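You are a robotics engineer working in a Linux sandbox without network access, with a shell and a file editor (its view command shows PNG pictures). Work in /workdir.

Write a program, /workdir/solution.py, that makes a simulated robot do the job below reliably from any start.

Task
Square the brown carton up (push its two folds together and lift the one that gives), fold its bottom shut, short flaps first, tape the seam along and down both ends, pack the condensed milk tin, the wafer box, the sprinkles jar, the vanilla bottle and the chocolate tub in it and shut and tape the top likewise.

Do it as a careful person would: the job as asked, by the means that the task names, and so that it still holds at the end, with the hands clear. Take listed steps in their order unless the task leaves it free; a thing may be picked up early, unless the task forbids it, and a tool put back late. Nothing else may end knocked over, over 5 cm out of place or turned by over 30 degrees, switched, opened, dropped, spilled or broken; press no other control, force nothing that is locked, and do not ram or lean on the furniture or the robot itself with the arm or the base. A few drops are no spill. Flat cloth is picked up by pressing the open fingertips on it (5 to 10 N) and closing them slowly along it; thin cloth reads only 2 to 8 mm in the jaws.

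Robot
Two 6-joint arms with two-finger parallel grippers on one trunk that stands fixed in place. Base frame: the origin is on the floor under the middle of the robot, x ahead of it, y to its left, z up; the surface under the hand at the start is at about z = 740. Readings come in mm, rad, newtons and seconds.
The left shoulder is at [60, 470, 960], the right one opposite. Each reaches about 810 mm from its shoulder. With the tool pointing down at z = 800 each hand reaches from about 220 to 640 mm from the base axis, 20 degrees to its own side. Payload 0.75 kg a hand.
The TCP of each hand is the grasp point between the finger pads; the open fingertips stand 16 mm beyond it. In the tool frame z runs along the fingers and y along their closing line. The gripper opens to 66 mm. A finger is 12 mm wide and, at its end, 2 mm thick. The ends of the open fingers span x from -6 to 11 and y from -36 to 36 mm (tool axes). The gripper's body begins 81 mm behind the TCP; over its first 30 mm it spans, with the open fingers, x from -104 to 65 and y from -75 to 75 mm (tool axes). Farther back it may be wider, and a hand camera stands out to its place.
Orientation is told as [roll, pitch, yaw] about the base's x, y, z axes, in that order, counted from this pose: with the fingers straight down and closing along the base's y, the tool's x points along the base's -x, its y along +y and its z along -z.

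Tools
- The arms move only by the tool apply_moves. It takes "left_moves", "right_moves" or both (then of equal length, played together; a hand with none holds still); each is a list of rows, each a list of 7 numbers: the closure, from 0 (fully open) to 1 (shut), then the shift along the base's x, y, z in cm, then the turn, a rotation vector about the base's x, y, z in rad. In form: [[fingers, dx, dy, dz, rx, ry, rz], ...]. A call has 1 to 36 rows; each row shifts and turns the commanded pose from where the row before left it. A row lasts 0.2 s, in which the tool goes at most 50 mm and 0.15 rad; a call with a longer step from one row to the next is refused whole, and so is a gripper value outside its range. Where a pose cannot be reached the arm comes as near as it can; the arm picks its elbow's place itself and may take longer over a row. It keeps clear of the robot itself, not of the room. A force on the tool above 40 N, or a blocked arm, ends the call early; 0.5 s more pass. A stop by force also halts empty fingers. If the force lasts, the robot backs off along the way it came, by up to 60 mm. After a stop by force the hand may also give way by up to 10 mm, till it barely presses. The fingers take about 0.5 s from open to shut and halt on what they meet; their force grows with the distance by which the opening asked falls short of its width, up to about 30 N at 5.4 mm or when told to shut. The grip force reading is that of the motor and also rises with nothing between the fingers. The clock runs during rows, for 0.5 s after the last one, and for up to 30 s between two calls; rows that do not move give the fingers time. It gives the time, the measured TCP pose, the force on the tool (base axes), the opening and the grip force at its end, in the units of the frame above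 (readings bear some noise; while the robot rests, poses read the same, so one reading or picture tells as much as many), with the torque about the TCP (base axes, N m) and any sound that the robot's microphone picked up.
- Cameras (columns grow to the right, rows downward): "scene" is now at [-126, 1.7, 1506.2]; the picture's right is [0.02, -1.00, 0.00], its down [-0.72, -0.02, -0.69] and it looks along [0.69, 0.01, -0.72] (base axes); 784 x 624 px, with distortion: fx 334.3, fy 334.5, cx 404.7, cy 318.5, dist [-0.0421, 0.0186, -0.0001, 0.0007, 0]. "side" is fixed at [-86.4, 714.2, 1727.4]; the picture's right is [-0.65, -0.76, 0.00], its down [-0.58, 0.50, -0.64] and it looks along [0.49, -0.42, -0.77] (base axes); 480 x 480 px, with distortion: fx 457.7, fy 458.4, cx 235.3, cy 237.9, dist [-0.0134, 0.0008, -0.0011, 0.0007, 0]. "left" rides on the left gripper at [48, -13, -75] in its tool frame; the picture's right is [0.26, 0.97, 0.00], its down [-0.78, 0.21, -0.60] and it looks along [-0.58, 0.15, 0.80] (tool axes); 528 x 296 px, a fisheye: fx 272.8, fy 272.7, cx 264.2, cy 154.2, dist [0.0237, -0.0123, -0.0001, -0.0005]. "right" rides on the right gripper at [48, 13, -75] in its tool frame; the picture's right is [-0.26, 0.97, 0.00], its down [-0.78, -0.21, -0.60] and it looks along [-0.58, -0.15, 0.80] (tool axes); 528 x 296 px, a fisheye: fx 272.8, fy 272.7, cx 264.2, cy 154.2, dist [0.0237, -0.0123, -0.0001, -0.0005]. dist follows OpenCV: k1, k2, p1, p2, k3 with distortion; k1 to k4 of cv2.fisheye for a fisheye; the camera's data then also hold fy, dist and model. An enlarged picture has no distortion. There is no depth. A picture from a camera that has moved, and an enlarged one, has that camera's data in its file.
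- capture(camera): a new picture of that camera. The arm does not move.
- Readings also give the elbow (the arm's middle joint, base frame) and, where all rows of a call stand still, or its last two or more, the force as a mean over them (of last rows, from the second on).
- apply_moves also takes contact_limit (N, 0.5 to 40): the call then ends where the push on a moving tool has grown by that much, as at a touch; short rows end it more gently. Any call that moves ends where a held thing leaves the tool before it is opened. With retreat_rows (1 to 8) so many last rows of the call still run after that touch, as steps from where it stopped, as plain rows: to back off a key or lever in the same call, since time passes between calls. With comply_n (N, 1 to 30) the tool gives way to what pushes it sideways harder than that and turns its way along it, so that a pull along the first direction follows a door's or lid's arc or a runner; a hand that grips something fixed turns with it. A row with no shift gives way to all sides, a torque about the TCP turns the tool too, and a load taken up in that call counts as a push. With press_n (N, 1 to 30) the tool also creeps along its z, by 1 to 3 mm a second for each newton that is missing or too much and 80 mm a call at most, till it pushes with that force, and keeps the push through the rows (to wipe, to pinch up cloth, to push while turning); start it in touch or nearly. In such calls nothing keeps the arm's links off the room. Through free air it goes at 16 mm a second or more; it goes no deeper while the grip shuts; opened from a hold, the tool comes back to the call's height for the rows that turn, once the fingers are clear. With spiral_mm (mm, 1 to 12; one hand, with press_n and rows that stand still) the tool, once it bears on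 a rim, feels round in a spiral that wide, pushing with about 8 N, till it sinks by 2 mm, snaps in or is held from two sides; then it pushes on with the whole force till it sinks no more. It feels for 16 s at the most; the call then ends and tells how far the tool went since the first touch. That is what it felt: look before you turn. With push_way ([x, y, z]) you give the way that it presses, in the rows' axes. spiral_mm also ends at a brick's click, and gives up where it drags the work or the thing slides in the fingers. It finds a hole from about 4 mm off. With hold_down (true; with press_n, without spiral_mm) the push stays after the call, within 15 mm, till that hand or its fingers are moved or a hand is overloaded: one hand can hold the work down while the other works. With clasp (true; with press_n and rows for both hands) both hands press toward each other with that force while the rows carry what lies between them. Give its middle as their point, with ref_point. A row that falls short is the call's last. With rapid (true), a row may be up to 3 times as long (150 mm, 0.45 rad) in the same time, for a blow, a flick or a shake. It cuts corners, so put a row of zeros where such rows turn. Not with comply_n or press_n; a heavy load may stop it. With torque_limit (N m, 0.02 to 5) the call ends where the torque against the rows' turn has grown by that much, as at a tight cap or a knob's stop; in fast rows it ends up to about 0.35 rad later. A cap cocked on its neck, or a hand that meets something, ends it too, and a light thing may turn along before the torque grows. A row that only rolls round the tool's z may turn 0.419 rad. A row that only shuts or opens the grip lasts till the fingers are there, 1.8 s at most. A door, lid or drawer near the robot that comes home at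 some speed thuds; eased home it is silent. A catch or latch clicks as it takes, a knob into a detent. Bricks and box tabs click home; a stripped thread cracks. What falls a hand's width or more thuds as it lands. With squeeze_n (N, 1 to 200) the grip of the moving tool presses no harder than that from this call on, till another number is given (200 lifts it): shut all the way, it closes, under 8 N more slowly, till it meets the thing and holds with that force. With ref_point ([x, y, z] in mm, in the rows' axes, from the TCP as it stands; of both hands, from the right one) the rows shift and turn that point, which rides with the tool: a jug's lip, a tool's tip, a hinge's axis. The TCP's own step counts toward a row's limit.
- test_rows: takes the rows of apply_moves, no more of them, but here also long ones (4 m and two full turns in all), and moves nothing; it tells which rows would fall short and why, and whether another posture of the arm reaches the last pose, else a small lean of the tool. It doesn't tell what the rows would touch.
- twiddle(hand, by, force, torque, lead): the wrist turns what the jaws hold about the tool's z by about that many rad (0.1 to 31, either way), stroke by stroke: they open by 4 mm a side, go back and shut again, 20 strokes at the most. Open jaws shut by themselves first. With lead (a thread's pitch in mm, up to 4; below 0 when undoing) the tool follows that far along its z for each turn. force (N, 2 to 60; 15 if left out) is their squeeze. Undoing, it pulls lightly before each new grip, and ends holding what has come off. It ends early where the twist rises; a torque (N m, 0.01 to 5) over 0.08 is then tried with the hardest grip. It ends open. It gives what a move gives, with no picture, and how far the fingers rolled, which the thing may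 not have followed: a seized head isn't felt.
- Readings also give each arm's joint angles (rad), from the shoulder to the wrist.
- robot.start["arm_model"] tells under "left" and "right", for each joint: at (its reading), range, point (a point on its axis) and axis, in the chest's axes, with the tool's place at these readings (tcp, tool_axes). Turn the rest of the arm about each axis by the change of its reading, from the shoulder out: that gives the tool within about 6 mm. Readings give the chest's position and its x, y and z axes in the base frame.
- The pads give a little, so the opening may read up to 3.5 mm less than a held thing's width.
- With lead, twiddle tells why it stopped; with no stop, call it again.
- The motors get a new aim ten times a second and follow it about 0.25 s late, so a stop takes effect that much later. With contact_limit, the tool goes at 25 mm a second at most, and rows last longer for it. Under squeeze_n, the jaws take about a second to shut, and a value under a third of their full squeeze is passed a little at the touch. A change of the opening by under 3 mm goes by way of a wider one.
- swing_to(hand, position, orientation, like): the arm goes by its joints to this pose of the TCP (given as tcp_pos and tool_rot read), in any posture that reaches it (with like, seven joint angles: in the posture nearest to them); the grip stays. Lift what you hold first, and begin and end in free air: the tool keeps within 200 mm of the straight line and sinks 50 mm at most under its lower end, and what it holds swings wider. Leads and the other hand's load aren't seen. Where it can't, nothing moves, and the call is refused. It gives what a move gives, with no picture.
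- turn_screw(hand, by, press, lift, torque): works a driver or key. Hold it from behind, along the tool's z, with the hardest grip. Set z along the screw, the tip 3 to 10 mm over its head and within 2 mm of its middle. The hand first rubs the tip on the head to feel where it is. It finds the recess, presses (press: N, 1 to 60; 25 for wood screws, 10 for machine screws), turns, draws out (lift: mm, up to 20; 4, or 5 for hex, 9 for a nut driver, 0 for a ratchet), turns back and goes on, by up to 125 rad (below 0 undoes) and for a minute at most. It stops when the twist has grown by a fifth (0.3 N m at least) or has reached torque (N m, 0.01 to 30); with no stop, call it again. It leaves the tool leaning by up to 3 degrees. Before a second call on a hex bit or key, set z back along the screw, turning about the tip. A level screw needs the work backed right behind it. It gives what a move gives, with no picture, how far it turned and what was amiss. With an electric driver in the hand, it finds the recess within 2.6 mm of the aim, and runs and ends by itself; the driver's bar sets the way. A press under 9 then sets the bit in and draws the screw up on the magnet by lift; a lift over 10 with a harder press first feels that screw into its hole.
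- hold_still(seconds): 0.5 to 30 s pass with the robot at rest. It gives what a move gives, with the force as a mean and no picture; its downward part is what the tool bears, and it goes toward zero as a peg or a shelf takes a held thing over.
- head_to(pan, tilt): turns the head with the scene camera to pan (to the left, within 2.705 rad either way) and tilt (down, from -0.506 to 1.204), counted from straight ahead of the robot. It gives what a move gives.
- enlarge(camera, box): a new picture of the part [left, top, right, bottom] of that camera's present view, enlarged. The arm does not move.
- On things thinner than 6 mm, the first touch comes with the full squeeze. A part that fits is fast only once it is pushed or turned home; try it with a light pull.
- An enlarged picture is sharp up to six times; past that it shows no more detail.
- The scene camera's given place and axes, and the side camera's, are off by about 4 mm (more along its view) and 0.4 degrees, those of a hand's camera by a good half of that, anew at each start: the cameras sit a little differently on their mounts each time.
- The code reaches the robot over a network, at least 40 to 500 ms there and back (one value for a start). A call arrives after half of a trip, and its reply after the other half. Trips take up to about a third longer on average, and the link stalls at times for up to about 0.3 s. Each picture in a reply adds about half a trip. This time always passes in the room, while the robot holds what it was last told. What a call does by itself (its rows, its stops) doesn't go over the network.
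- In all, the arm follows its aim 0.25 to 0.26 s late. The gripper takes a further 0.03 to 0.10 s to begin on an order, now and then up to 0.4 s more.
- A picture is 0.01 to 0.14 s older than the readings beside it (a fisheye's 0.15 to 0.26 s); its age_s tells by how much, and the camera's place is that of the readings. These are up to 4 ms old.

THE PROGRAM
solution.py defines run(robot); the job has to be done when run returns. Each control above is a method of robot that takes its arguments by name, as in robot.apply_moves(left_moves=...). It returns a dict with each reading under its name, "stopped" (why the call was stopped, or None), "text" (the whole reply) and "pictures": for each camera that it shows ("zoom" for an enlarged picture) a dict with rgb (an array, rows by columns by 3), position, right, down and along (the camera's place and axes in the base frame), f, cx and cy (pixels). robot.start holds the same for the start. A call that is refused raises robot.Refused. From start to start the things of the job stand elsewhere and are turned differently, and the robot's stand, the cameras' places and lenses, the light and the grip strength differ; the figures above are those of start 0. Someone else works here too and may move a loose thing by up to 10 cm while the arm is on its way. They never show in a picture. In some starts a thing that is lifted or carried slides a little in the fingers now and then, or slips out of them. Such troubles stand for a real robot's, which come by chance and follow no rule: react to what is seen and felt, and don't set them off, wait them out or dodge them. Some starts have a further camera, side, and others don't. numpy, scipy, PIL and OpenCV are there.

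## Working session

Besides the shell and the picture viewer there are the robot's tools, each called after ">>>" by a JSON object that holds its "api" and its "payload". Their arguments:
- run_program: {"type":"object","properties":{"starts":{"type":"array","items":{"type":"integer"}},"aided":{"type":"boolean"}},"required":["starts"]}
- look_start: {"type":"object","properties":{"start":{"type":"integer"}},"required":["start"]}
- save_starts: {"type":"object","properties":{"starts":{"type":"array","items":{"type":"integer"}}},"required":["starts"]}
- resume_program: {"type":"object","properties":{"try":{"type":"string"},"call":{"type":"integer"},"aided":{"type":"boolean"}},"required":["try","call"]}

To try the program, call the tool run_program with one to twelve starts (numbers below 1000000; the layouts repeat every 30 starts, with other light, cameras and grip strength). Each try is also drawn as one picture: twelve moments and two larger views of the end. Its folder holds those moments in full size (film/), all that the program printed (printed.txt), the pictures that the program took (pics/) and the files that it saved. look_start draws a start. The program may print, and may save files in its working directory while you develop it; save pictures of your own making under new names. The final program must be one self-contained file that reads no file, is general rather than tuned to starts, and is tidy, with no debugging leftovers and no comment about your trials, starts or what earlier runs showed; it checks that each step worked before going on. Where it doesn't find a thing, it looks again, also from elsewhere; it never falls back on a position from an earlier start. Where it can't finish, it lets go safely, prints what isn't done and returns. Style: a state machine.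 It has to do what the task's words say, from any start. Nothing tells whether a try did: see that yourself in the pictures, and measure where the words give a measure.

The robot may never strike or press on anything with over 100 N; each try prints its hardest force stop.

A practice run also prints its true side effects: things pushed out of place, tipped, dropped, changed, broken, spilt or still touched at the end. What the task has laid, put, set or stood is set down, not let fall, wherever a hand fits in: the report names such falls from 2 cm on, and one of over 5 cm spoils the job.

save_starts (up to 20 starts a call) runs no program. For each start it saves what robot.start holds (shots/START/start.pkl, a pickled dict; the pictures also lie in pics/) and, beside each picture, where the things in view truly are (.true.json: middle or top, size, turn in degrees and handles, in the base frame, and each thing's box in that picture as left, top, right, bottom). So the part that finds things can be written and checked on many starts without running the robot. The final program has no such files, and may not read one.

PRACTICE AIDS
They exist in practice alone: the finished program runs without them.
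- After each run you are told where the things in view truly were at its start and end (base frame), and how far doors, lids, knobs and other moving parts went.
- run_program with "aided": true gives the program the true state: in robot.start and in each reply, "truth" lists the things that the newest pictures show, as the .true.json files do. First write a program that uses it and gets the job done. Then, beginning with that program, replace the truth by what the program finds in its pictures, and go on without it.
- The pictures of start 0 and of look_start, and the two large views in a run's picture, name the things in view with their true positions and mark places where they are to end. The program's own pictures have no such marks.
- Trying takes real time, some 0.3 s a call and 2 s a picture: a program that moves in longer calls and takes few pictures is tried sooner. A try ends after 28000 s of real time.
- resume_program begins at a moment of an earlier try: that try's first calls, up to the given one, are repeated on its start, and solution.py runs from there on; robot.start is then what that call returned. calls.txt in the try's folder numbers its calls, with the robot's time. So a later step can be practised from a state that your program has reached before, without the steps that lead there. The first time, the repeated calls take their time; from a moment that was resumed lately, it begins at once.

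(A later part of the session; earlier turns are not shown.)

>>> {"api": "run_program", "payload": {"starts": [0,2,8,13,15,21,29], "aided": true}}

```text
start 0: the program ran to its end; ended at 908 s after 451 calls; force stops 0; side effects: kit milk was dropped, not set down; picture: runs/069_start0/film.png
truly, at the start (base frame, mm): brown carton middle [493.0, -44.0, 742.0], turned -94.0 degrees; condensed milk tin middle [359.0, 205.0, 773.0], turned -3.0 degrees; brown carton inside top [444.0, -40.0, 818.0], turned -94.0 degrees; wafer box middle [442.0, 154.0, 780.0], turned 74.0 degrees; sprinkles jar middle [618.0, 144.0, 777.0], turned -4.0 degrees; vanilla bottle middle [548.0, 143.0, 781.0], turned 172.0 degrees; chocolate tub middle [643.0, 233.0, 767.0], turned 63.0 degrees; brown carton left bottom flap middle [405.0, -12.0, 748.0], turned to 0.0 degrees (shut 90.0, open 0.0); brown carton front bottom flap middle [399.0, -37.0, 742.0], turned to 0.0 degrees (shut 90.0, open 0.0); brown carton back bottom flap middle [388.0, -186.0, 751.0], turned to 0.0 degrees (shut 90.0, open 0.0); brown carton left wall middle [495.0, -19.0, 748.0], turned to 2.0 degrees (shut 90.0, open 0.0); brown carton back wall middle [481.0, -193.0, 751.0], turned to 178.0 degrees (shut 90.0, open 0.0); brown carton left top flap middle [585.0, -26.0, 748.0], turned to 0.0 degrees (shut 90.0, open 0.0); brown carton front top flap middle [587.0, -51.0, 742.0], turned to 0.0 degrees (shut 90.0, open 0.0); brown carton back top flap middle [575.0, -201.0, 751.0], turned to 0.0 degrees (shut 90.0, open 0.0); yellow pudding basin middle [465.0, 510.0, 776.0], turned -90.0 degrees
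truly, at the end (base frame, mm): brown carton middle [451.0, -101.0, 797.0], turned -46.0 degrees; condensed milk tin middle [183.0, -11.0, 73.0], turned -92.0 degrees; brown carton inside top [396.0, -154.0, 748.0], turned -46.0 degrees; wafer box middle [410.0, -206.0, 787.0], turned 44.0 degrees; sprinkles jar middle [450.0, -155.0, 785.0], turned 30.0 degrees; vanilla bottle middle [347.0, -108.0, 788.0], turned -38.0 degrees; chocolate tub middle [406.0, -130.0, 773.0], turned -121.0 degrees; push pop tube middle [319.0, -622.0, 777.0], turned -90.0 degrees; push pop lid middle [311.0, -536.0, 749.0], turned -90.0 degrees; avocado cube middle [332.0, 364.0, 756.0], turned -96.0 degrees; crank paddle middle [460.0, 356.0, 800.0], turned 0.0 degrees; push pop tube middle [401.0, -622.0, 777.0], turned -90.0 degrees; avocado wedge middle [332.0, 306.0, 756.0], turned -84.0 degrees; push pop lid middle [398.0, -536.0, 749.0], turned -90.0 degrees; blue tasting dish middle [332.0, 335.0, 744.0], turned -90.0 degrees; brown carton back top flap middle [321.0, -235.0, 872.0], turned to -60.5 degrees (shut 90.0, open 0.0)
truly, parts that move: brown carton left bottom flap turns from 90 (shut) to 0 (open) degrees: 0 at the start, 0 to 93.3 on the way, 89.7 at the end; brown carton front bottom flap turns from 90 (shut) to 0 (open) degrees: 0 at the start, -3.9 to 90.3 on the way, 90.1 at the end; brown carton back bottom flap turns from 90 (shut) to 0 (open) degrees: 0 at the start, -10.7 to 90.4 on the way, 90 at the end; brown carton left wall turns from 90 (shut) to 0 (open) degrees: 2 at the start, 2 to 93.7 on the way, 87.4 at the end; brown carton back wall turns from 90 (shut) to 0 (open) degrees: 178 at the start, 86.3 to 178 on the way, 92.6 at the end; brown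 carton left top flap turns from 90 (shut) to 0 (open) degrees: 0 at the start, -62.9 to 0 on the way, -62.9 at the end; brown carton front top flap turns from 90 (shut) to 0 (open) degrees: 0 at the start, -59.4 to 1.8 on the way, -59 at the end; brown carton back top flap turns from 90 (shut) to 0 (open) degrees: 0 at the start, -60.9 to 4.9 on the way, -60.5 at the end

start 2: the program ran to its end; ended at 981 s after 466 calls; force stops 0; side effects: none; picture: runs/069_start2/film.png
truly, at the start (base frame, mm): condensed milk tin middle [355.0, 120.0, 773.0], turned 112.0 degrees; brown carton inside top [338.0, -53.0, 818.0], turned -119.0 degrees; wafer box middle [512.0, 211.0, 780.0], turned 154.0 degrees; sprinkles jar middle [463.0, 132.0, 777.0], turned -156.0 degrees; vanilla bottle middle [530.0, 5.0, 781.0], turned 55.0 degrees; chocolate tub middle [623.0, 128.0, 767.0], turned 0.0 degrees; coil spring middle [373.0, 226.0, 762.0], turned -90.0 degrees; lock knob middle [427.0, 226.0, 761.0], turned -90.0 degrees; crank paddle middle [410.0, 306.0, 800.0], turned 0.0 degrees; avocado wedge middle [282.0, 256.0, 756.0], turned -84.0 degrees; brown carton left bottom flap middle [314.0, -12.0, 748.0], turned to 0.0 degrees (shut 90.0, open 0.0); brown carton back wall middle [309.0, -208.0, 751.0], turned to 178.0 degrees (shut 90.0, open 0.0); brown carton back bottom flap middle [227.0, -163.0, 751.0], turned to 0.0 degrees (shut 90.0, open 0.0); brown carton right wall middle [297.0, -231.0, 744.0], turned to 2.0 degrees (shut 90.0, open 0.0); oak peg board middle [400.0, 278.0, 757.0], turned -90.0 degrees; blue tasting dish middle [282.0, 285.0, 744.0], turned -90.0 degrees
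truly, at the end (base frame, mm): brown carton middle [426.0, -123.0, 797.0], turned -36.0 degrees; condensed milk tin middle [333.0, -205.0, 780.0], turned 146.0 degrees; brown carton inside top [381.0, -185.0, 748.0], turned -36.0 degrees; wafer box middle [405.0, -237.0, 787.0], turned -126.0 degrees; sprinkles jar middle [438.0, -178.0, 785.0], turned -120.0 degrees; vanilla bottle middle [325.0, -149.0, 788.0], turned 142.0 degrees; chocolate tub middle [370.0, -150.0, 774.0], turned -76.0 degrees; push pop lid middle [261.0, -586.0, 749.0], turned -90.0 degrees; crank paddle middle [410.0, 306.0, 800.0], turned 0.0 degrees; yellow pudding basin middle [415.0, 460.0, 776.0], turned -90.0 degrees; push pop lid middle [348.0, -586.0, 749.0], turned -90.0 degrees; avocado cube middle [282.0, 314.0, 756.0], turned -96.0 degrees; push pop tube middle [269.0, -672.0, 777.0], turned -90.0 degrees; brown carton back top flap middle [352.0, -236.0, 886.0], turned to 29.5 degrees (shut 90.0, open 0.0); push pop tube middle [351.0, -672.0, 777.0], turned -90.0 degrees; blue tasting dish middle [282.0, 285.0, 744.0], turned -90.0 degrees
truly, parts that move: brown carton left bottom flap turns from 90 (shut) to 0 (open) degrees: 0 at the start, 0 to 93.4 on the way, 89.7 at the end; brown carton back wall turns from 90 (shut) to 0 (open) degrees: 178 at the start, 86.5 to 178 on the way, 92.5 at the end; brown carton back bottom flap turns from 90 (shut) to 0 (open) degrees: 0 at the start, -9.9 to 90.4 on the way, 90 at the end; brown carton right wall turns from 90 (shut) to 0 (open) degrees: 2 at the start, 2 to 93.5 on the way, 87.5 at the end; brown carton back top flap turns from 90 (shut) to 0 (open) degrees: 0 at the start, -62 to 90.3 on the way, 29.5 at the end;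 brown carton right bottom flap turns from 90 (shut) to 0 (open) degrees: -0 at the start, -0.2 to 93 on the way, 89.7 at the end; brown carton left wall turns from 90 (shut) to 0 (open) degrees: 2 at the start, 2 to 93.5 on the way, 87.5 at the end; brown carton right top flap turns from 90 (shut) to 0 (open) degrees: -0 at the start, -57.7 to 102.1 on the way, 88.2 at the end

start 8: the program ran to its end; ended at 893 s after 491 calls; force stops 0; side effects: none; picture: runs/069_start8/film.png
truly, at the start (base frame, mm): brown carton middle [438.0, -112.0, 742.0], turned -96.0 degrees; condensed milk tin middle [304.0, 96.0, 773.0], turned -144.0 degrees; brown carton inside top [388.0, -107.0, 818.0], turned -96.0 degrees; wafer box middle [575.0, 195.0, 780.0], turned 0.0 degrees; sprinkles jar middle [483.0, 151.0, 777.0], turned -40.0 degrees; vanilla bottle middle [411.0, 142.0, 781.0], turned 134.0 degrees; chocolate tub middle [557.0, 86.0, 767.0], turned -101.0 degrees; coil spring middle [373.0, 226.0, 762.0], turned -90.0 degrees; lock knob middle [427.0, 226.0, 761.0], turned -90.0 degrees; crank paddle middle [410.0, 306.0, 800.0], turned 0.0 degrees; avocado wedge middle [282.0, 256.0, 756.0], turned -84.0 degrees; brown carton back bottom flap middle [329.0, -251.0, 751.0], turned to 0.0 degrees (shut 90.0, open 0.0); brown carton left bottom flap middle [351.0, -78.0, 748.0], turned to 0.0 degrees (shut 90.0, open 0.0); brown carton front bottom flap middle [344.0, -102.0, 742.0], turned to 0.0 degrees (shut 90.0, open 0.0); oak peg board middle [400.0, 278.0, 757.0], turned -90.0 degrees; blue tasting dish middle [282.0, 285.0, 744.0], turned -90.0 degrees
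truly, at the end (base frame, mm): brown carton middle [453.0, -116.0, 797.0], turned -45.0 degrees; condensed milk tin middle [352.0, -177.0, 780.0], turned 36.0 degrees; brown carton inside top [399.0, -170.0, 748.0], turned -45.0 degrees; wafer box middle [415.0, -220.0, 787.0], turned -134.0 degrees; sprinkles jar middle [455.0, -169.0, 785.0], turned -14.0 degrees; vanilla bottle middle [349.0, -122.0, 788.0], turned 50.0 degrees; chocolate tub middle [263.0, -49.0, 767.0], turned -41.0 degrees; brown carton right top flap middle [498.0, -266.0, 869.0], turned to -58.5 degrees (shut 90.0, open 0.0); brown carton right wall middle [473.0, -244.0, 797.0], turned to 87.4 degrees (shut 90.0, open 0.0); brown carton back top flap middle [326.0, -253.0, 872.0], turned to -60.8 degrees (shut 90.0, open 0.0); brown carton front top flap middle [476.0, -92.0, 873.0], turned to -59.1 degrees (shut 90.0, open 0.0); brown carton right bottom flap middle [445.0, -218.0, 745.0], turned to 89.8 degrees (shut 90.0, open 0.0); brown carton back wall middle [349.0, -229.0, 797.0], turned to 92.6 degrees (shut 90.0, open 0.0); green tape gun middle [419.0, -453.0, 769.0], turned 4.0 degrees; carton leaflet middle [716.0, -180.0, 873.0], turned -82.0 degrees; brown carton back bottom flap middle [376.0, -202.0, 742.0], turned to 90.0 degrees (shut 90.0, open 0.0)
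truly, parts that move: brown carton back bottom flap turns from 90 (shut) to 0 (open) degrees: 0 at the start, -11 to 90.4 on the way, 90 at the end; brown carton left bottom flap turns from 90 (shut) to 0 (open) degrees: 0 at the start, 0 to 94.3 on the way, 89.7 at the end; brown carton front bottom flap turns from 90 (shut) to 0 (open) degrees: 0 at the start, -3.8 to 90.3 on the way, 90.1 at the end; brown carton right bottom flap turns from 90 (shut) to 0 (open) degrees: -0 at the start, -0.3 to 92.6 on the way, 89.8 at the end; brown carton left wall turns from 90 (shut) to 0 (open) degrees: 2 at the start, 2 to 94.2 on the way, 87.4 at the end; brown carton back wall turns from 90 (shut) to 0 (open) degrees: 178 at the start, 85.8 to 178 on the way, 92.6 at the end; brown carton left top flap turns from 90 (shut) to 0 (open) degrees: 0 at the start, -61.5 to 0 on the way, -61.5 at the end; brown carton front top flap turns from 90 (shut) to 0 (open) degrees: 0 at the start, -59.5 to 2.9 on the way, -59.1 at the end

start 13: the program ran to its end; ended at 820 s after 404 calls; force stops 0; side effects: none; picture: runs/069_start13/film.png
truly, at the start (base frame, mm): brown carton middle [475.0, -46.0, 742.0], turned -77.0 degrees; condensed milk tin middle [343.0, 208.0, 773.0], turned 87.0 degrees; brown carton inside top [426.0, -57.0, 818.0], turned -77.0 degrees; wafer box middle [644.0, 111.0, 780.0], turned -169.0 degrees; sprinkles jar middle [451.0, 177.0, 777.0], turned -43.0 degrees; vanilla bottle middle [360.0, 104.0, 781.0], turned -21.0 degrees; chocolate tub middle [547.0, 205.0, 767.0], turned -168.0 degrees; brown carton left bottom flap middle [381.0, -41.0, 748.0], turned to 0.0 degrees (shut 90.0, open 0.0); brown carton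 front bottom flap middle [383.0, -67.0, 742.0], turned to 0.0 degrees (shut 90.0, open 0.0); brown carton back bottom flap middle [416.0, -213.0, 751.0], turned to 0.0 degrees (shut 90.0, open 0.0); brown carton left wall middle [469.0, -21.0, 748.0], turned to 2.0 degrees (shut 90.0, open 0.0); brown carton right bottom flap middle [426.0, -236.0, 744.0], turned to -0.0 degrees (shut 90.0, open 0.0); brown carton back wall middle [508.0, -192.0, 751.0], turned to 178.0 degrees (shut 90.0, open 0.0); brown carton left top flap middle [557.0, -2.0, 748.0], turned to 0.0 degrees (shut 90.0, open 0.0); brown carton front top flap middle [566.0, -25.0, 742.0], turned to 0.0 degrees (shut 90.0, open 0.0); brown carton back top flap middle [599.0, -171.0, 751.0], turned to 0.0 degrees (shut 90.0, open 0.0)
truly, at the end (base frame, mm): brown carton middle [454.0, -70.0, 797.0], turned -46.0 degrees; condensed milk tin middle [348.0, -129.0, 780.0], turned -65.0 degrees; brown carton inside top [399.0, -123.0, 748.0], turned -46.0 degrees; wafer box middle [414.0, -178.0, 787.0], turned -148.0 degrees; sprinkles jar middle [456.0, -122.0, 785.0], turned -89.0 degrees; vanilla bottle middle [352.0, -75.0, 788.0], turned 37.0 degrees; chocolate tub middle [400.0, -85.0, 774.0], turned 39.0 degrees; push pop tube middle [319.0, -622.0, 777.0], turned -90.0 degrees; push pop lid middle [311.0, -536.0, 749.0], turned -90.0 degrees; avocado cube middle [332.0, 364.0, 756.0], turned -96.0 degrees; crank paddle middle [460.0, 356.0, 800.0], turned 0.0 degrees; push pop tube middle [401.0, -622.0, 777.0], turned -90.0 degrees; push pop lid middle [398.0, -536.0, 749.0], turned -90.0 degrees; avocado wedge middle [332.0, 306.0, 756.0], turned -84.0 degrees; blue tasting dish middle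 [332.0, 335.0, 744.0], turned -90.0 degrees; plunger middle [330.0, -741.0, 780.0], turned -90.0 degrees
truly, parts that move: brown carton left bottom flap turns from 90 (shut) to 0 (open) degrees: 0 at the start, 0 to 95.3 on the way, 89.7 at the end; brown carton front bottom flap turns from 90 (shut) to 0 (open) degrees: 0 at the start, -3.5 to 90.3 on the way, 90 at the end; brown carton back bottom flap turns from 90 (shut) to 0 (open) degrees: 0 at the start, -10.1 to 90.3 on the way, 90 at the end; brown carton left wall turns from 90 (shut) to 0 (open) degrees: 2 at the start, 2 to 94.1 on the way, 87.4 at the end; brown carton right bottom flap turns from 90 (shut) to 0 (open) degrees: -0 at the start, -0.5 to 92.5 on the way, 89.7 at the end; brown carton back wall turns from 90 (shut) to 0 (open) degrees: 178 at the start, 85.9 to 178 on the way, 92.6 at the end; brown carton left top flap turns from 90 (shut) to 0 (open) degrees: 0 at the start, -60.5 to 103.5 on the way, 54.4 at the end; brown carton front top flap turns from 90 (shut) to 0 (open) degrees: 0 at the start, -59.7 to 1.6 on the way, -8.3 at the end

start 15: the program ran to its end; ended at 1435 s after 769 calls; force stops 0; side effects: kit box is still touched; kit box left top is still touched; kit box front top is still touched; kit gun is still touched; picture: runs/069_start15/film.png
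truly, at the start (base frame, mm): brown carton middle [389.0, -147.0, 742.0], turned -89.0 degrees; condensed milk tin middle [464.0, 3.0, 773.0], turned 177.0 degrees; brown carton inside top [339.0, -147.0, 818.0], turned -89.0 degrees; wafer box middle [468.0, 92.0, 780.0], turned 89.0 degrees; sprinkles jar middle [312.0, 128.0, 777.0], turned 81.0 degrees; vanilla bottle middle [383.0, 61.0, 781.0], turned 45.0 degrees; chocolate tub middle [532.0, 10.0, 767.0], turned -4.0 degrees; brown carton left wall middle [388.0, -121.0, 748.0], turned to 2.0 degrees (shut 90.0, open 0.0); coil spring middle [423.0, 176.0, 762.0], turned -90.0 degrees; brown carton left bottom flap middle [298.0, -123.0, 748.0], turned to 0.0 degrees (shut 90.0, open 0.0); brown carton front bottom flap middle [295.0, -148.0, 742.0], turned to 0.0 degrees (shut 90.0, open 0.0); brown carton back wall middle [391.0, -296.0, 751.0], turned to 178.0 degrees (shut 90.0, open 0.0); avocado wedge middle [332.0, 206.0, 756.0], turned -84.0 degrees; brown carton back bottom flap middle [297.0, -298.0, 751.0], turned to 0.0 degrees (shut 90.0, open 0.0); brown carton left top flap middle [478.0, -120.0, 748.0], turned to 0.0 degrees (shut 90.0, open 0.0); lock knob middle [477.0, 176.0, 761.0], turned -90.0 degrees
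truly, at the end (base frame, mm): brown carton middle [422.0, -123.0, 797.0], turned -38.0 degrees; condensed milk tin middle [327.0, -198.0, 780.0], turned 137.0 degrees; brown carton inside top [375.0, -184.0, 748.0], turned -38.0 degrees; wafer box middle [393.0, -235.0, 787.0], turned -129.0 degrees; sprinkles jar middle [431.0, -177.0, 784.0], turned -37.0 degrees; vanilla bottle middle [321.0, -142.0, 788.0], turned 96.0 degrees; chocolate tub middle [375.0, -148.0, 774.0], turned -75.0 degrees; brown carton left top flap middle [328.0, -145.0, 849.0], turned to 89.8 degrees (shut 90.0, open 0.0); brown carton front top flap middle [406.0, -143.0, 881.0], turned to 41.8 degrees (shut 90.0, open 0.0); green tape gun middle [570.0, -342.0, 926.0], turned 141.0 degrees; brown carton left wall middle [297.0, -122.0, 797.0], turned to 87.4 degrees (shut 90.0, open 0.0); brown carton back top flap middle [344.0, -233.0, 886.0], turned to 30.3 degrees (shut 90.0, open 0.0); brown carton right top flap middle [426.0, -226.0, 850.0], turned to 88.2 degrees (shut 90.0, open 0.0); brown carton left bottom flap middle [328.0, -145.0, 745.0], turned to 89.7 degrees (shut 90.0, open 0.0); brown carton front bottom flap middle [399.0, -153.0, 742.0], turned to 90.0 degrees (shut 90.0, open 0.0); brown carton back wall middle [332.0, -248.0, 797.0], turned to 92.6 degrees (shut 90.0, open 0.0)
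truly, parts that move: brown carton left wall turns from 90 (shut) to 0 (open) degrees: 2 at the start, 2 to 93.9 on the way, 87.4 at the end; brown carton left bottom flap turns from 90 (shut) to 0 (open) degrees: 0 at the start, 0 to 100.4 on the way, 89.7 at the end; brown carton front bottom flap turns from 90 (shut) to 0 (open) degrees: 0 at the start, -3.9 to 90.3 on the way, 90 at the end; brown carton back wall turns from 90 (shut) to 0 (open) degrees: 178 at the start, 86.1 to 178 on the way, 92.6 at the end; brown carton back bottom flap turns from 90 (shut) to 0 (open) degrees: 0 at the start, -10.1 to 90.6 on the way, 90 at the end; brown carton left top flap turns from 90 (shut) to 0 (open) degrees: 0 at the start, -61.6 to 101.9 on the way, 89.8 at the end; brown carton front top flap turns from 90 (shut) to 0 (open) degrees: 0 at the start, -59.9 to 90.6 on the way, 41.8 at the end; brown carton right wall turns from 90 (shut) to 0 (open) degrees: 2 at the start, 2 to 93.9 on the way, 87.4 at the end

start 21: the program ran to its end; ended at 1034 s after 442 calls; force stops 0; side effects: none; picture: runs/069_start21/film.png
truly, at the start (base frame, mm): brown carton middle [423.0, -122.0, 742.0], turned -86.0 degrees; condensed milk tin middle [477.0, 153.0, 773.0], turned -90.0 degrees; brown carton inside top [373.0, -125.0, 818.0], turned -86.0 degrees; wafer box middle [461.0, 61.0, 780.0], turned 92.0 degrees; sprinkles jar middle [373.0, 154.0, 777.0], turned 175.0 degrees; vanilla bottle middle [226.0, 118.0, 781.0], turned -165.0 degrees; chocolate tub middle [595.0, 195.0, 767.0], turned -138.0 degrees; coil spring middle [373.0, 226.0, 762.0], turned -90.0 degrees; lock knob middle [427.0, 226.0, 761.0], turned -90.0 degrees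; crank paddle middle [410.0, 306.0, 800.0], turned 0.0 degrees; oak peg board middle [400.0, 278.0, 757.0], turned -90.0 degrees; avocado wedge middle [282.0, 256.0, 756.0], turned -84.0 degrees; blue tasting dish middle [282.0, 285.0, 744.0], turned -90.0 degrees; avocado cube middle [282.0, 314.0, 756.0], turned -96.0 degrees; sieve disc middle [530.0, 310.0, 793.0], turned -90.0 degrees; brown carton left bottom flap middle [331.0, -103.0, 748.0], turned to 0.0 degrees (shut 90.0, open 0.0)
truly, at the end (base frame, mm): brown carton middle [426.0, -125.0, 797.0], turned -37.0 degrees; condensed milk tin middle [333.0, -206.0, 780.0], turned 80.0 degrees; brown carton inside top [380.0, -186.0, 748.0], turned -37.0 degrees; wafer box middle [400.0, -241.0, 787.0], turned 64.0 degrees; sprinkles jar middle [437.0, -181.0, 785.0], turned -175.0 degrees; vanilla bottle middle [324.0, -148.0, 788.0], turned 135.0 degrees; push pop lid middle [261.0, -586.0, 749.0], turned -90.0 degrees; crank paddle middle [410.0, 306.0, 800.0], turned 0.0 degrees; yellow pudding basin middle [415.0, 460.0, 776.0], turned -90.0 degrees; push pop lid middle [348.0, -586.0, 749.0], turned -90.0 degrees; avocado cube middle [282.0, 314.0, 756.0], turned -96.0 degrees; push pop tube middle [269.0, -672.0, 777.0], turned -90.0 degrees; push pop tube middle [351.0, -672.0, 777.0], turned -90.0 degrees; brown carton back top flap middle [351.0, -236.0, 886.0], turned to 31.5 degrees (shut 90.0, open 0.0); green tape gun middle [423.0, -467.0, 769.0], turned 7.0 degrees; blue tasting dish middle [282.0, 285.0, 744.0], turned -90.0 degrees
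truly, parts that move: brown carton left bottom flap turns from 90 (shut) to 0 (open) degrees: 0 at the start, 0 to 95.7 on the way, 89.7 at the end; brown carton front bottom flap turns from 90 (shut) to 0 (open) degrees: 0 at the start, -3.7 to 90.3 on the way, 90 at the end; brown carton back bottom flap turns from 90 (shut) to 0 (open) degrees: 0 at the start, -9.8 to 90.4 on the way, 90 at the end; brown carton left wall turns from 90 (shut) to 0 (open) degrees: 2 at the start, 2 to 93.1 on the way, 87.5 at the end; brown carton back wall turns from 90 (shut) to 0 (open) degrees: 178 at the start, 86.9 to 178 on the way, 92.5 at the end; brown carton left top flap turns from 90 (shut) to 0 (open) degrees: 0 at the start, -61 to 101.7 on the way, 88.5 at the end; brown carton front top flap turns from 90 (shut) to 0 (open) degrees: 0 at the start, -60.2 to 90.6 on the way, 40.8 at the end; brown carton back top flap turns from 90 (shut) to 0 (open) degrees: 0 at the start, -61.6 to 90.3 on the way, 31.5 at the end

start 29: the program ran to its end; ended at 1124 s after 546 calls; force stops 0; side effects: none; picture: runs/069_start29/film.png
truly, at the start (base frame, mm): brown carton middle [363.0, -129.0, 742.0], turned -72.0 degrees; condensed milk tin middle [319.0, 149.0, 773.0], turned -17.0 degrees; brown carton inside top [316.0, -144.0, 818.0], turned -72.0 degrees; wafer box middle [651.0, 114.0, 780.0], turned 141.0 degrees; sprinkles jar middle [385.0, 46.0, 777.0], turned 156.0 degrees; vanilla bottle middle [535.0, -24.0, 781.0], turned 106.0 degrees; chocolate tub middle [463.0, 153.0, 767.0], turned 158.0 degrees; coil spring middle [373.0, 226.0, 762.0], turned -90.0 degrees; lock knob middle [427.0, 226.0, 761.0], turned -90.0 degrees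; brown carton left top flap middle [441.0, -78.0, 748.0], turned to 0.0 degrees (shut 90.0, open 0.0); brown carton left wall middle [356.0, -105.0, 748.0], turned to 2.0 degrees (shut 90.0, open 0.0); avocado wedge middle [282.0, 256.0, 756.0], turned -84.0 degrees; crank paddle middle [410.0, 306.0, 800.0], turned 0.0 degrees; brown carton front top flap middle [453.0, -101.0, 742.0], turned to 0.0 degrees (shut 90.0, open 0.0); brown carton left bottom flap middle [270.0, -133.0, 748.0], turned to 0.0 degrees (shut 90.0, open 0.0); oak peg board middle [400.0, 278.0, 757.0], turned -90.0 degrees
truly, at the end (base frame, mm): brown carton middle [427.0, -116.0, 797.0], turned -40.0 degrees; condensed milk tin middle [324.0, -193.0, 780.0], turned 168.0 degrees; brown carton inside top [378.0, -174.0, 748.0], turned -40.0 degrees; wafer box middle [397.0, -226.0, 787.0], turned 50.0 degrees; sprinkles jar middle [435.0, -167.0, 785.0], turned 168.0 degrees; vanilla bottle middle [323.0, -133.0, 788.0], turned -116.0 degrees; chocolate tub middle [371.0, -137.0, 774.0], turned -112.0 degrees; crank paddle middle [410.0, 306.0, 800.0], turned 0.0 degrees; push pop lid middle [261.0, -586.0, 749.0], turned -90.0 degrees; yellow pudding basin middle [415.0, 460.0, 776.0], turned -90.0 degrees; avocado cube middle [282.0, 314.0, 756.0], turned -96.0 degrees; push pop lid middle [348.0, -586.0, 749.0], turned -90.0 degrees; push pop tube middle [269.0, -672.0, 777.0], turned -90.0 degrees; push pop tube middle [351.0, -672.0, 777.0], turned -90.0 degrees; brown carton back top flap middle [346.0, -223.0, 886.0], turned to 30.5 degrees (shut 90.0, open 0.0); blue tasting dish middle [282.0, 285.0, 744.0], turned -90.0 degrees
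truly, parts that move: brown carton left top flap turns from 90 (shut) to 0 (open) degrees: 0 at the start, -60.5 to 103.2 on the way, 88.5 at the end; brown carton left wall turns from 90 (shut) to 0 (open) degrees: 2 at the start, 2 to 93.7 on the way, 87.5 at the end; brown carton front top flap turns from 90 (shut) to 0 (open) degrees: 0 at the start, -60 to 90.7 on the way, 40.7 at the end; brown carton left bottom flap turns from 90 (shut) to 0 (open) degrees: 0 at the start, 0 to 93.6 on the way, 89.7 at the end; brown carton front bottom flap turns from 90 (shut) to 0 (open) degrees: 0 at the start, -3.8 to 90.3 on the way, 90 at the end; brown carton back bottom flap turns from 90 (shut) to 0 (open) degrees: 0 at the start, -10 to 90.4 on the way, 90 at the end; brown carton back top flap turns from 90 (shut) to 0 (open) degrees: 0 at the start, -61.7 to 90.3 on the way, 30.5 at the end; brown carton back wall turns from 90 (shut) to 0 (open) degrees: 178 at the start, 86.3 to 178 on the way, 92.5 at the end
```

```bash
cd /workdir; for s in 0 8 13 2; do dev/pr 69 . $s | awk '/==/{print} /spread/{p=1} p' | grep -v spread | cut -c1-135; done; dev/pr 69 'tape seen' | grep -v ==
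```

```text
== 0
 look22 0.42 [1 0 0 0] [-2 10 2 0] !
 take right wafer box 5 [ 0.3 -1.3] packed 0.32 [0.4 0.7]24 pack t479 
 take left condensed milk tin 0 [1.3 0.3]25 pack t501 
 take right condensed milk tin 5 [ 0. -1.3] TROUBLE pack stopped in row 12 (right hand): the held thing left the tool; the commanded po
26 pack t520 tin@[-193 -12 873]t90
27 recover t530 C[398 -157 797] y-46 th93 f[-62 -60 -58 -60] tin[-95 -86 -700]t90
 anywhere 0.13 [625. 411.7 773. ] 0.01 [ 382.6 -186.6 780. ] 0.27 [ 369. -503.5 767. ] 0.13 [ 306. -139. 774.]
28 search t630 C[399 -158 797] y-45 th93 f[-62 -60 -58 -62] tin[-182 492 -694]t90
 take left sprinkles jar 22 [1. 0.3]30 pack t690 tin[-182 491 -694]t90
 take right sprinkles jar 5 [-0.7 1. ] packed 0.31 [-3. -1.]31 pack t725 tin[-181 492 -694]t90
 take left vanilla bottle 0 [2.3 0. ]32 pack t755 tin[-181 492 -694]t90
 take right vanilla bottle 10 [-0.7 1. ] packed 0.33 [-0.7 -3.7]33 pack t794 tin[-180 492 -694]t90
 take left chocolate tub 22 [2. 0.3]34 pack t829 tin[-181 492 -694]t90
 take right chocolate tub 5 [-0.3 -1.3] packed 0.45 [ 12.3 -17. ]35 pack t861 tin[-182 492 -694]t90 tub[-1 1 -1]t6
 TROUBLE pack no hand can get at the goods tin[-182 493 -694]t90 tub[-1 1 -1]t6
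36 pack t865 tin[-182 493 -694]t90 tub[-1 1 -1]t6
37 recover t871 C[398 -157 797] y-46 th93 f[-62 -28 -58 -60] tin[-182 493 -694]t90 tub[-1 1 -1]t6
 TROUBLE pack no hand can get at the goods tin[-183 492 -694]t90 tub[-1 1 -1]t6
40 pack t896 tin[-183 492 -694]t90 tub[-1 1 -1]t6
41 recover t901 C[398 -157 797] y-46 th93 f[-68 -62 -60 -60] tin[-183 492 -694]t90 tub[-1 1 -1]t6
FAIL pack Traceback (most recent call last):
 File "solution.py", line 2292, in run
 try: state=state()
 ~~~~~^^
 File "solution.py", line 2046, in pack
 raise Trouble('no hand can get at the goods')
<run_path>.Trouble: no hand can get at the goods
== 8
 take right condensed milk tin 10 [ 1. -0.7] packed 0.33 [-0.3 -0.3]20 pack t422 
 take left wafer box 5 [2.7 0. ]21 pack t448 
 take right wafer box 0 [1. 0.6] packed 0.48 [1. 3.]22 pack t478 
 take left sprinkles jar 0 [1. 0.7]23 pack t502 jar[-4 2 0]t0
 take right sprinkles jar 0 [ 0.7 -1. ] packed 0.42 [-2.3 0.6]24 pack t539 
 take left vanilla bottle 0 [0.3 0.3]25 pack t567 bottle[-4 1 0]t0
 take right vanilla bottle 5 [ 0.3 -0.6] packed 0.37 [ 0.3 -0.3]26 pack t602 
 take left chocolate tub 10 [1.4 0. ]27 pack t634 
 at_hand 14 None [-27 61 0]
 TROUBLE pack the chocolate tub is not where it was tub[27 -61 0]t0
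28 pack t648 tub[27 -61 0]t0
29 recover t657 C[401 -173 798] y-45 th93 f[-65 -60 -60 -61] tub[27 -61 0]t0
 TROUBLE search the right arm cannot follow its stroke tub[27 -61 0]t0
30 search t730 C[401 -172 798] y-45 th93 f[-65 -58 -59 -61] tub[27 -61 0]t0
31 recover t738 C[401 -173 798] y-45 th93 f[-65 -60 -60 -61] tub[27 -61 0]t0
 TROUBLE search the right arm cannot follow its stroke tub[27 -61 0]t0
32 search t811 C[401 -172 798] y-45 th93 f[-65 -58 -59 -61] tub[27 -61 0]t0
33 recover t820 C[401 -173 798] y-45 th93 f[-65 -60 -60 -61] tub[27 -61 0]t0
FAIL search n(side, [(self.carton.at(a, -20, 130), leaning(self.carton.b, 15, 180))], 0)
 ~~~~~~~~~~^^^^^^^^^^^^^^^^^^^^^^^^^^^^^^^^^^^^^^^^^^^^^^^^^^^^^^^^^^^^^^^^^^^^^^^^^^^
 File "solution.py", line 1554, in begin
 raise Trouble(f'the {side} arm cannot follow its stroke')
<run_path>.Trouble: the right arm cannot follow its stroke
== 13
 take right vanilla bottle 10 [-0.7 0. ] packed 0.33 [ 2. -1.]21 pack t453 
 take left condensed milk tin 0 [ 1.3 -0.3]22 pack t477 
 take right condensed milk tin 10 [-0.3 -1. ] packed 0.35 [ 1.7 -0.3]23 pack t512 
 take left wafer box 50 [ 1.4 -1. ]24 pack t540 box[-4 -3 0]t0
 take right wafer box 5 [1.3 1. ] packed 0.47 [ 1.2 -1.1]25 pack t573 
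 take left sprinkles jar 0 [0.6 0. ]26 pack t595 
 take right sprinkles jar 5 [-0.6 0. ] packed 0.28 [0.6 1.1]27 pack t623 
 take left chocolate tub 0 [2. 0.3]28 pack t648 
 take right chocolate tub 5 [ 0. -0.3] packed 0.40 [ 3.7 -1. ]29 pack t685 
30 pack t689 
31 raise_flaps t702 C[402 -127 797] y-46 th93 f[-60 -58 -8 -12] tin[2 5 0]t0 bottle[3 3 0]t0 tub[3 3 0]t0
32 raise_flaps t723 C[401 -126 797] y-46 th93 f[-8 -10 -8 -12] tin[1 6 0]t0 bottle[3 4 0]t0
33 raise_flaps t723 C[401 -126 797] y-46 th93 f[-8 -10 -8 -12] tin[1 6 0]t0 bottle[3 4 0]t0
34 fold_short_flaps t746 C[401 -126 797] y-46 th93 f[101 101 -8 -13] tin[1 6 0]t0 bottle[3 4 0]t0
 TROUBLE fold_long_flaps left hand out of reach, approached as far as the arm can: row 3 (row 3: the arm can't take that pose tin[1 6 0
35 fold_long_flaps t748 C[401 -126 797] y-46 th93 f[102 102 -8 -13] tin[1 6 0]t0 bottle[3 4 0]t0
36 recover t761 C[401 -126 797] y-45 th92 f[-30 55 -10 -12] tin[1 6 0]t0 bottle[3 4 0]t0
 look35 0.38 [2 0 0 -1] [-2 -12 -2 0] !
37 raise_flaps t780 C[401 -126 797] y-46 th93 f[52 54 -8 -13] tin[1 6 0]t0 bottle[3 4 0]t0
38 raise_flaps t780 C[401 -126 797] y-46 th93 f[52 54 -8 -13] tin[1 6 0]t0 bottle[3 4 0]t0
39 fold_short_flaps t802 C[401 -126 797] y-46 th93 f[103 102 -8 -14] tin[1 6 0]t0 bottle[3 4 0]t0
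 TROUBLE fold_long_flaps left hand out of reach, approached as far as the arm can: row 3 (row 3: the arm can't take that pose tin[1 6 0
40 fold_long_flaps t805 C[401 -126 797] y-46 th93 f[103 103 -8 -14] tin[1 6 0]t0 bottle[3 4 0]t0
41 recover t817 C[402 -126 797] y-44 th92 f[52 58 -8 -18] tin[1 6 0]t0 bottle[3 4 0]t0
== 2
 look19 0.42 [2 0 1 -1] [-9 0 0 -1] !
 take right vanilla bottle 10 [-0.6 1. ] packed 0.41 [ 1. -3.]22 pack t494 
 take left condensed milk tin 0 [0.3 0.7]23 pack t523 tin[-5 4 0]t0
 take right condensed milk tin 0 [-2. 0.3] packed 0.34 [-0.9 -0.2]24 pack t561 
 take left sprinkles jar 0 [0. 0.3]25 pack t593 jar[-8 5 0]t0
 take right sprinkles jar 0 [0. 0.3] packed 0.43 [-1. -1.1]26 pack t632 
 take left chocolate tub 22 [1. 0.7]27 pack t671 
 take right chocolate tub 5 [1. 0.3] packed 0.35 [-1.7 -3.7]28 pack t699 
 take left wafer box 22 [1.9 0.3]29 pack t738 
 take right wafer box 5 [0.7 1.3] packed 0.53 [ 1. -0.7]30 pack t766 
31 pack t769 gun[14 -3 0]t0
32 raise_flaps t782 C[404 -168 798] y-48 th93 f[-61 -58 -9 -13] bottle[3 3 0]t0
33 raise_flaps t802 C[404 -168 797] y-48 th93 f[-8 -10 -9 -13] bottle[3 3 0]t0
34 raise_flaps t802 C[404 -168 797] y-48 th93 f[-8 -10 -9 -13] bottle[3 3 0]t0
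35 fold_short_flaps t824 C[404 -168 797] y-48 th93 f[101 101 -9 -14] bottle[3 3 0]t0
36 fold_long_flaps t843 C[404 -168 797] y-48 th93 f[88 88 40 30]
37 check_tape t843 C[404 -168 797] y-48 th93 f[88 88 40 30]
 gun 0.42 [11.2 -4.1 -0.1]38 take_gun t860 gun@[4 0 -1]
 look36 0.17 [9 11 -1 -1] [0 0 49 62] !
 refused right
 hold 0.3 [ 12.2 30.4 -14.6] 56 r0 r0 TROUBLE tape the tape does not stick to the far end tin[-16 -29 0]t0 box[-8 -13 0]t0 jar[-19 -6 0
39 tape t884 C[383 -187 797] y-36 th92 f[89 88 41 30] tin[-16 -29 0]t0 box[-8 -13 0]t0 jar[-19 -6 0]t0 bottle[-28 -28 0]t0 tub[-27 -18 
 refused right
40 recover t923 C[383 -187 797] y-35 th92 f[85 90 42 30] tin[-16 -29 0]t0 box[-8 -14 0]t0 jar[-19 -7 0]t0 bottle[-28 -28 0]t0 tub[-27 -
41 check_tape t923 C[383 -187 797] y-35 th92 f[85 90 50 30] tin[-16 -29 0]t0 box[-8 -14 0]t0 jar[-19 -7 0]t0 bottle[-28 -28 0]t0 tub[-2
 TROUBLE centre left hand out of reach, approached as far as the arm can: row 10 (row 10: the arm would meet the rob tin[-16 -29 0]t0 b
42 centre t935 C[383 -187 797] y-36 th92 f[88 88 40 30] tin[-16 -29 0]t0 box[-8 -14 0]t0 jar[-19 -7 0]t0 bottle[-28 -28 0]t0 tub[-27 -1
43 recover t948 C[383 -187 797] y-35 th92 f[85 90 70 30] tin[-16 -29 0]t0 box[-8 -14 0]t0 jar[-19 -7 0]t0 bottle[-28 -28 0]t0 tub[-27 -
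44 check_tape t948 C[383 -187 797] y-35 th92 f[85 90 50 30] tin[-16 -29 0]t0 box[-8 -14 0]t0 jar[-19 -7 0]t0 bottle[-28 -28 0]t0 tub[-2
 TROUBLE centre left hand out of reach, approached as far as the arm can: row 10 (row 10: the arm would meet the rob tin[-16 -29 0]t0 b
45 centre t964 C[383 -187 797] y-36 th92 f[88 88 40 30] tin[-16 -29 0]t0 box[-8 -14 0]t0 jar[-19 -7 0]t0 bottle[-28 -28 0]t0 tub[-27 -1
46 recover t980 C[383 -187 797] y-35 th92 f[85 90 70 30] tin[-16 -29 0]t0 box[-8 -14 0]t0 jar[-19 -7 0]t0 bottle[-28 -28 0]t0 tub[-27 -
 tape seen 0.72 [59 54 55 56] 1.0
 tape seen 0.74 [52 52 52 53] 1.0
 tape seen 0.74 [54 52 53 54] 1.0
 tape seen 0.70 [57 56 56 56] 1.0
 tape seen 0.68 [58 58 59 55] 1.0
 tape seen 0.74 [53 51 51 51] 1.0
 tape seen 0.68 [49 47 45 44] 1.0
```

```bash
cd /workdir && grep -n 'pack' runs/069_start0/log.txt | awk -F'[: ]' '$2>500 && $2<525' | cut -c1-160; grep -h 'out of reach' runs/069_start{13,2}/calls.txt | cut -c1-500 | head -3; tail -2 runs/069_start13/calls.txt | cut -c1-300; grep -A12 FAIL runs/069_start13/printed.txt | tail -5 | cut -c1-400;  grep -A12 FAIL runs/069_start2/printed.txt | tail -5 | cut -c1-400; for s in 15 21 29; do dev/pr 69 'TROUBLE|look|at_hand|hold|anyw|fold_long|refu' $s | cut -c1-120; done
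```

```text
154:501 pack l:e[-2 -2 0] o66 C[398 -156 798] y-46 th93 f[-61 -48 -59 -60] tin[-83 -129 0]t0
155:504 pack l:e[0 -3 -2] o66 C[398 -157 797] y-46 th93 f[-62 -48 -58 -60]
160:511 pack r:e[0 0 0] o66 C[398 -156 798] y-46 th93 f[-61 -48 -59 -60]
162:514 pack r:e[-1 -1 -1] o66 C[398 -156 797] y-46 th93 f[-61 -48 -59 -60]
163:516 pack r:e[0 0 -2] o53 C[398 -156 797] y-46 th93 f[-61 -48 -59 -60]
164:517 pack r:e[0 0 -3] o53 C[398 -156 797] y-46 th93 f[-61 -48 -59 -60] tin@[-1 1 -3]t0
165:520 pack r:e[-162 124 35] o0 C[398 -156 798] y-46 th93 f[-61 -48 -59 -60] tin@[-193 -12 873]t90  thud, thud, thud
402 818.6 s enlarge
403 819.4 s enlarge
== 15
 look6 0.32 [1 3 2 4] [0 0 0 0] !
 look13 0.13 [22 25 0 0] [1 1 53 -8] !
 TROUBLE fold_long_flaps the carton is not as expected
11 fold_long_flaps t244 C[363 -214 871] y-37 th87 f[79 89 27 0]
 look15 0.36 [1 0 0 0] [0 1 0 -10] !
 look16 0.39 [0 0 0 0] [-51 1 1 -3] !
16 fold_long_flaps t328 C[404 -176 871] y-47 th87 f[89 89 52 46]
 hold 0.47 [ 1.5 0. -2.8] 54 r0 r219 tape t363 C[406 -177 871] y-48 th87 f[90 90 90 90] gun@[3 1 2]
 look22 0.33 [1 0 -1 0] [0 0 -23 0] !
 take right vanilla bottle 10 [-0.3 0.3] packed 0.00 [-349.8 118.6] TROUBLE pack the vanilla bottle is not to be seen in
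 anywhere 0.04 [188.7 -38.3 781. ] 0.33 [ 350.6 -120.3 788. ] 0.17 [ 298.5 -216. 757. ] 0.10 [ 295. -145. 764.]
 take right sprinkles jar 5 [-0.3 -0.3] TROUBLE pack stopped in row 3 (right hand): the held thing left the tool; the co
 look35 0.48 [0 1 0 0] [0 10 0 -1] !
 anywhere 0.56 [288. 65.4 777.5] 0.00 [ 0. 0. 784.5] 0.12 [ 519.5 -222.5 762. ] 0.13 [ 299. -147. 769.]
 take right sprinkles jar 0 [0.6 0.7] TROUBLE pack stopped in row 3 (right hand): the held thing left the tool; the comm
 anywhere 0.54 [290. 69.7 777.5] 0.00 [ 0. 0. 784.5] 0.11 [ 377. -448. 762.] 0.13 [ 293. -149.5 769. ]
 at_hand 18 None [-14 60 0]
 TROUBLE pack the chocolate tub is not where it was tub[14 -60 0]t0
 look43 0.46 [0 1 0 0] [0 10 0 -1] !
 anywhere 0.62 [303.6 9.7 767. ] 0.00 [ 0. 0. 774.] 0.20 [305. 7.5 763. ] 0.14 [ 293. -152. 770.]
 look53 0.48 [1 -1 0 -1] [0 0 27 0] !
57 fold_long_flaps t1399 C[396 -174 797] y-49 th93 f[88 88 41 30]
 look54 0.29 [0 0 0 -1] [0 0 45 60] !
 hold 0.39 [ 1.9 -0.2 -6.2] 55 r0 r0 TROUBLE tape the tape does not stick to the far end tin[-15 -16 0]t0 box[-9 -6 0]t0
== 21
 look5 0.33 [-1 -3 0 9] [0 0 0 0] !
 look10 0.43 [0 1 0 -1] [-4 15 -2 1] !
 look13 0.43 [1 0 0 0] [0 0 18 -1] !
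10 fold_long_flaps t278 C[405 -169 871] y-48 th87 f[89 89 52 46]
 hold 0.45 [ 0.1 1.4 17.6] 47 r0 r213 tape t324 C[406 -172 871] y-48 th87 f[90 90 90 90] gun@[1 1 6]
 refused right
 look18 0.42 [1 0 0 -1] [-9 10 0 1] !
 look32 0.46 [2 0 0 -1] [-18 4 -1 -1] !
35 fold_long_flaps t888 C[401 -170 797] y-48 th93 f[88 88 41 32]
 look35 0.30 [0 1 0 -1] [0 0 43 58] !
 hold 0.37 [ 2.1 3.2 20.5] 46 r0 r0 TROUBLE tape the tape does not stick to the far end tin[-16 -27 0]t0 box[-8 -15 0]t0
 TROUBLE centre left hand out of reach, approached as far as the arm can: row 10 (row 10: the arm would meet the rob tin
 TROUBLE centre left hand out of reach, approached as far as the arm can: row 10 (row 10: the arm would meet the rob tin
== 29
11 fold_long_flaps t288 C[403 -165 871] y-47 th87 f[89 89 52 46]
 hold 0.47 [ 5.9 -1.3 -5.4] 55 r0 r214 tape t329 C[404 -166 871] y-48 th87 f[90 90 90 90] gun@[6 0 1]
 refused right
 at_hand 7 None [15 63 0]
 TROUBLE pack the condensed milk tin is not where it was tin[-15 -63 0]t0
 anywhere 0.40 [229.3 -36.6 773. ] 0.00 [ 0. 0. 780.] 0.25 [ 324.5 -550. 767. ] 0.14 [ 305. -150.5 774. ]
41 fold_long_flaps t995 C[397 -168 797] y-48 th93 f[88 88 41 31] tin[-3 3 0]t0
 look40 0.31 [1 0 0 0] [0 0 24 57] !
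 hold 0.31 [ -5.8 -29.4 -0.1] 53 r0 r0 TROUBLE tape the tape does not stick to the far end tin[-18 -14 0]t0 box[-10 -5 0
 TROUBLE centre left hand out of reach, approached as far as the arm can: row 10 (row 10: the arm would meet the rob tin
 TROUBLE centre left hand out of reach, approached as far as the arm can: row 10 (row 10: the arm would meet the rob tin
```

```bash
cd /workdir && awk '$1>835 && $1<862' runs/069_start0/log.txt | sed 's/tin\[[^]]*\]t90//; s/C\[.*f\[[^]]*\]//' | grep -v again| cut -c1-160; echo; awk '$1>222 && $1<246' runs/069_start15/log.txt | grep -v again | cut -c1-140; echo;  awk '$1>262 && $1<275' runs/069_start29/log.txt | grep -v again | cut -c1-140; python3 dev/dry.py 13 | tail -12
```

```text
841 pack r:e[-1 -1 0] o66  
844 pack r:e[-2 -2 -4] o66  
846 pack r:e[-2 -1 -4] o44   tub[-5 0 0]t0
847 pack r:e[-1 3 2] o44   tub@[-3 1 -4]t1
852 pack r:e[1 -1 -1] o44   tub@[-1 -1 -4]t1
854 pack r:e[1 -2 -2] o44   tub@[-1 0 -3]t1
855 pack r:e[0 -2 -2] o44   tub@[-1 0 -4]t0
857 pack r:e[0 -3 -3] o54   tub@[-4 -3 -3]t7
859 pack r:e[2 1 1] o54   tub[128 -198 6]t6
860 pack r:e[1 2 2] o66   tub[128 -198 6]t6

224 fold_second_flap l:e[1 -2 2] o66 C[396 -175 871] y-48 th87 f[45 78 -1 -1]
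226 fold_short_flaps r:e[1 3 -2] o66 C[396 -175 871] y-48 th87 f[45 78 -1 -1]
227 fold_short_flaps l:e[0 -2 -1] o66 C[396 -175 871] y-48 th87 f[45 78 -1 -1]
228 fold_short_flaps l:e[0 -2 0] o66 r:e[0 4 -3] o66 C[396 -175 871] y-48 th87 f[45 78 -1 -1]
231 fold_short_flaps l:e[2 -2 13] o66 r:e[1 -1 1] o66 C[397 -176 871] y-47 th87 f[74 74 -2 -2]
232 fold_short_flaps r:e[5 -2 11] o65 C[394 -173 871] y-48 th87 f[92 94 -2 -3]
234 fold_short_flaps l:e[1 -1 -4] o66 C[394 -173 871] y-48 th87 f[94 94 -2 -3]
237 fold_long_flaps l:e[-2 -1 -2] o66 C[394 -173 871] y-48 th87 f[94 94 -2 -3]
241 fold_long_flaps l:e[17 5 15] o66 C[383 -183 871] y-47 th87 f[94 94 58 9]
242 fold_long_flaps l:e[20 7 13] o66 C[383 -183 871] y-48 th87 f[94 94 58 9]
244 fold_long_flaps r:e[-3 0 1] o66 C[363 -214 871] y-37 th87 f[79 89 27 0]

265 fold_short_flaps l:e[1 -2 13] o66 r:e[3 -2 1] o66 C[402 -171 871] y-46 th87 f[74 73 -2 -2]
267 fold_short_flaps r:e[6 -2 11] o65 C[400 -168 871] y-47 th87 f[90 93 -2 -3]
269 fold_short_flaps l:e[1 -1 -2] o66 C[400 -168 871] y-47 th88 f[91 94 -2 -3]
272 fold_long_flaps l:e[1 0 1] o66 C[400 -168 871] y-47 th88 f[92 94 -2 -3]
 raise_flaps t559 cpu0 (lim8@559:25/26)
 raise_flaps t559 cpu0 ()
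 fold_short_flaps t576 cpu0 (lim3@66:1/24)
 fold_long_flaps t594 cpu0 (jump-88@None sing6@279:1/9)
 check_tape t594 cpu0 ()
 take_gun t605 cpu0 (jump-24@None lim5@321:7/8)
 tape t622 cpu0 (lim6@49:0/8)
 tape_seam t659 cpu0 (jump-63@None hands10@336:4/16 sing9@367:1/11)
 put_gun_back t670 cpu0 (jump-30@None lim5@386:0/1)
 check_tape t670 cpu0 ()
 finish t679 cpu0 (lim6@49:0/16)
 t679 cpu7
```

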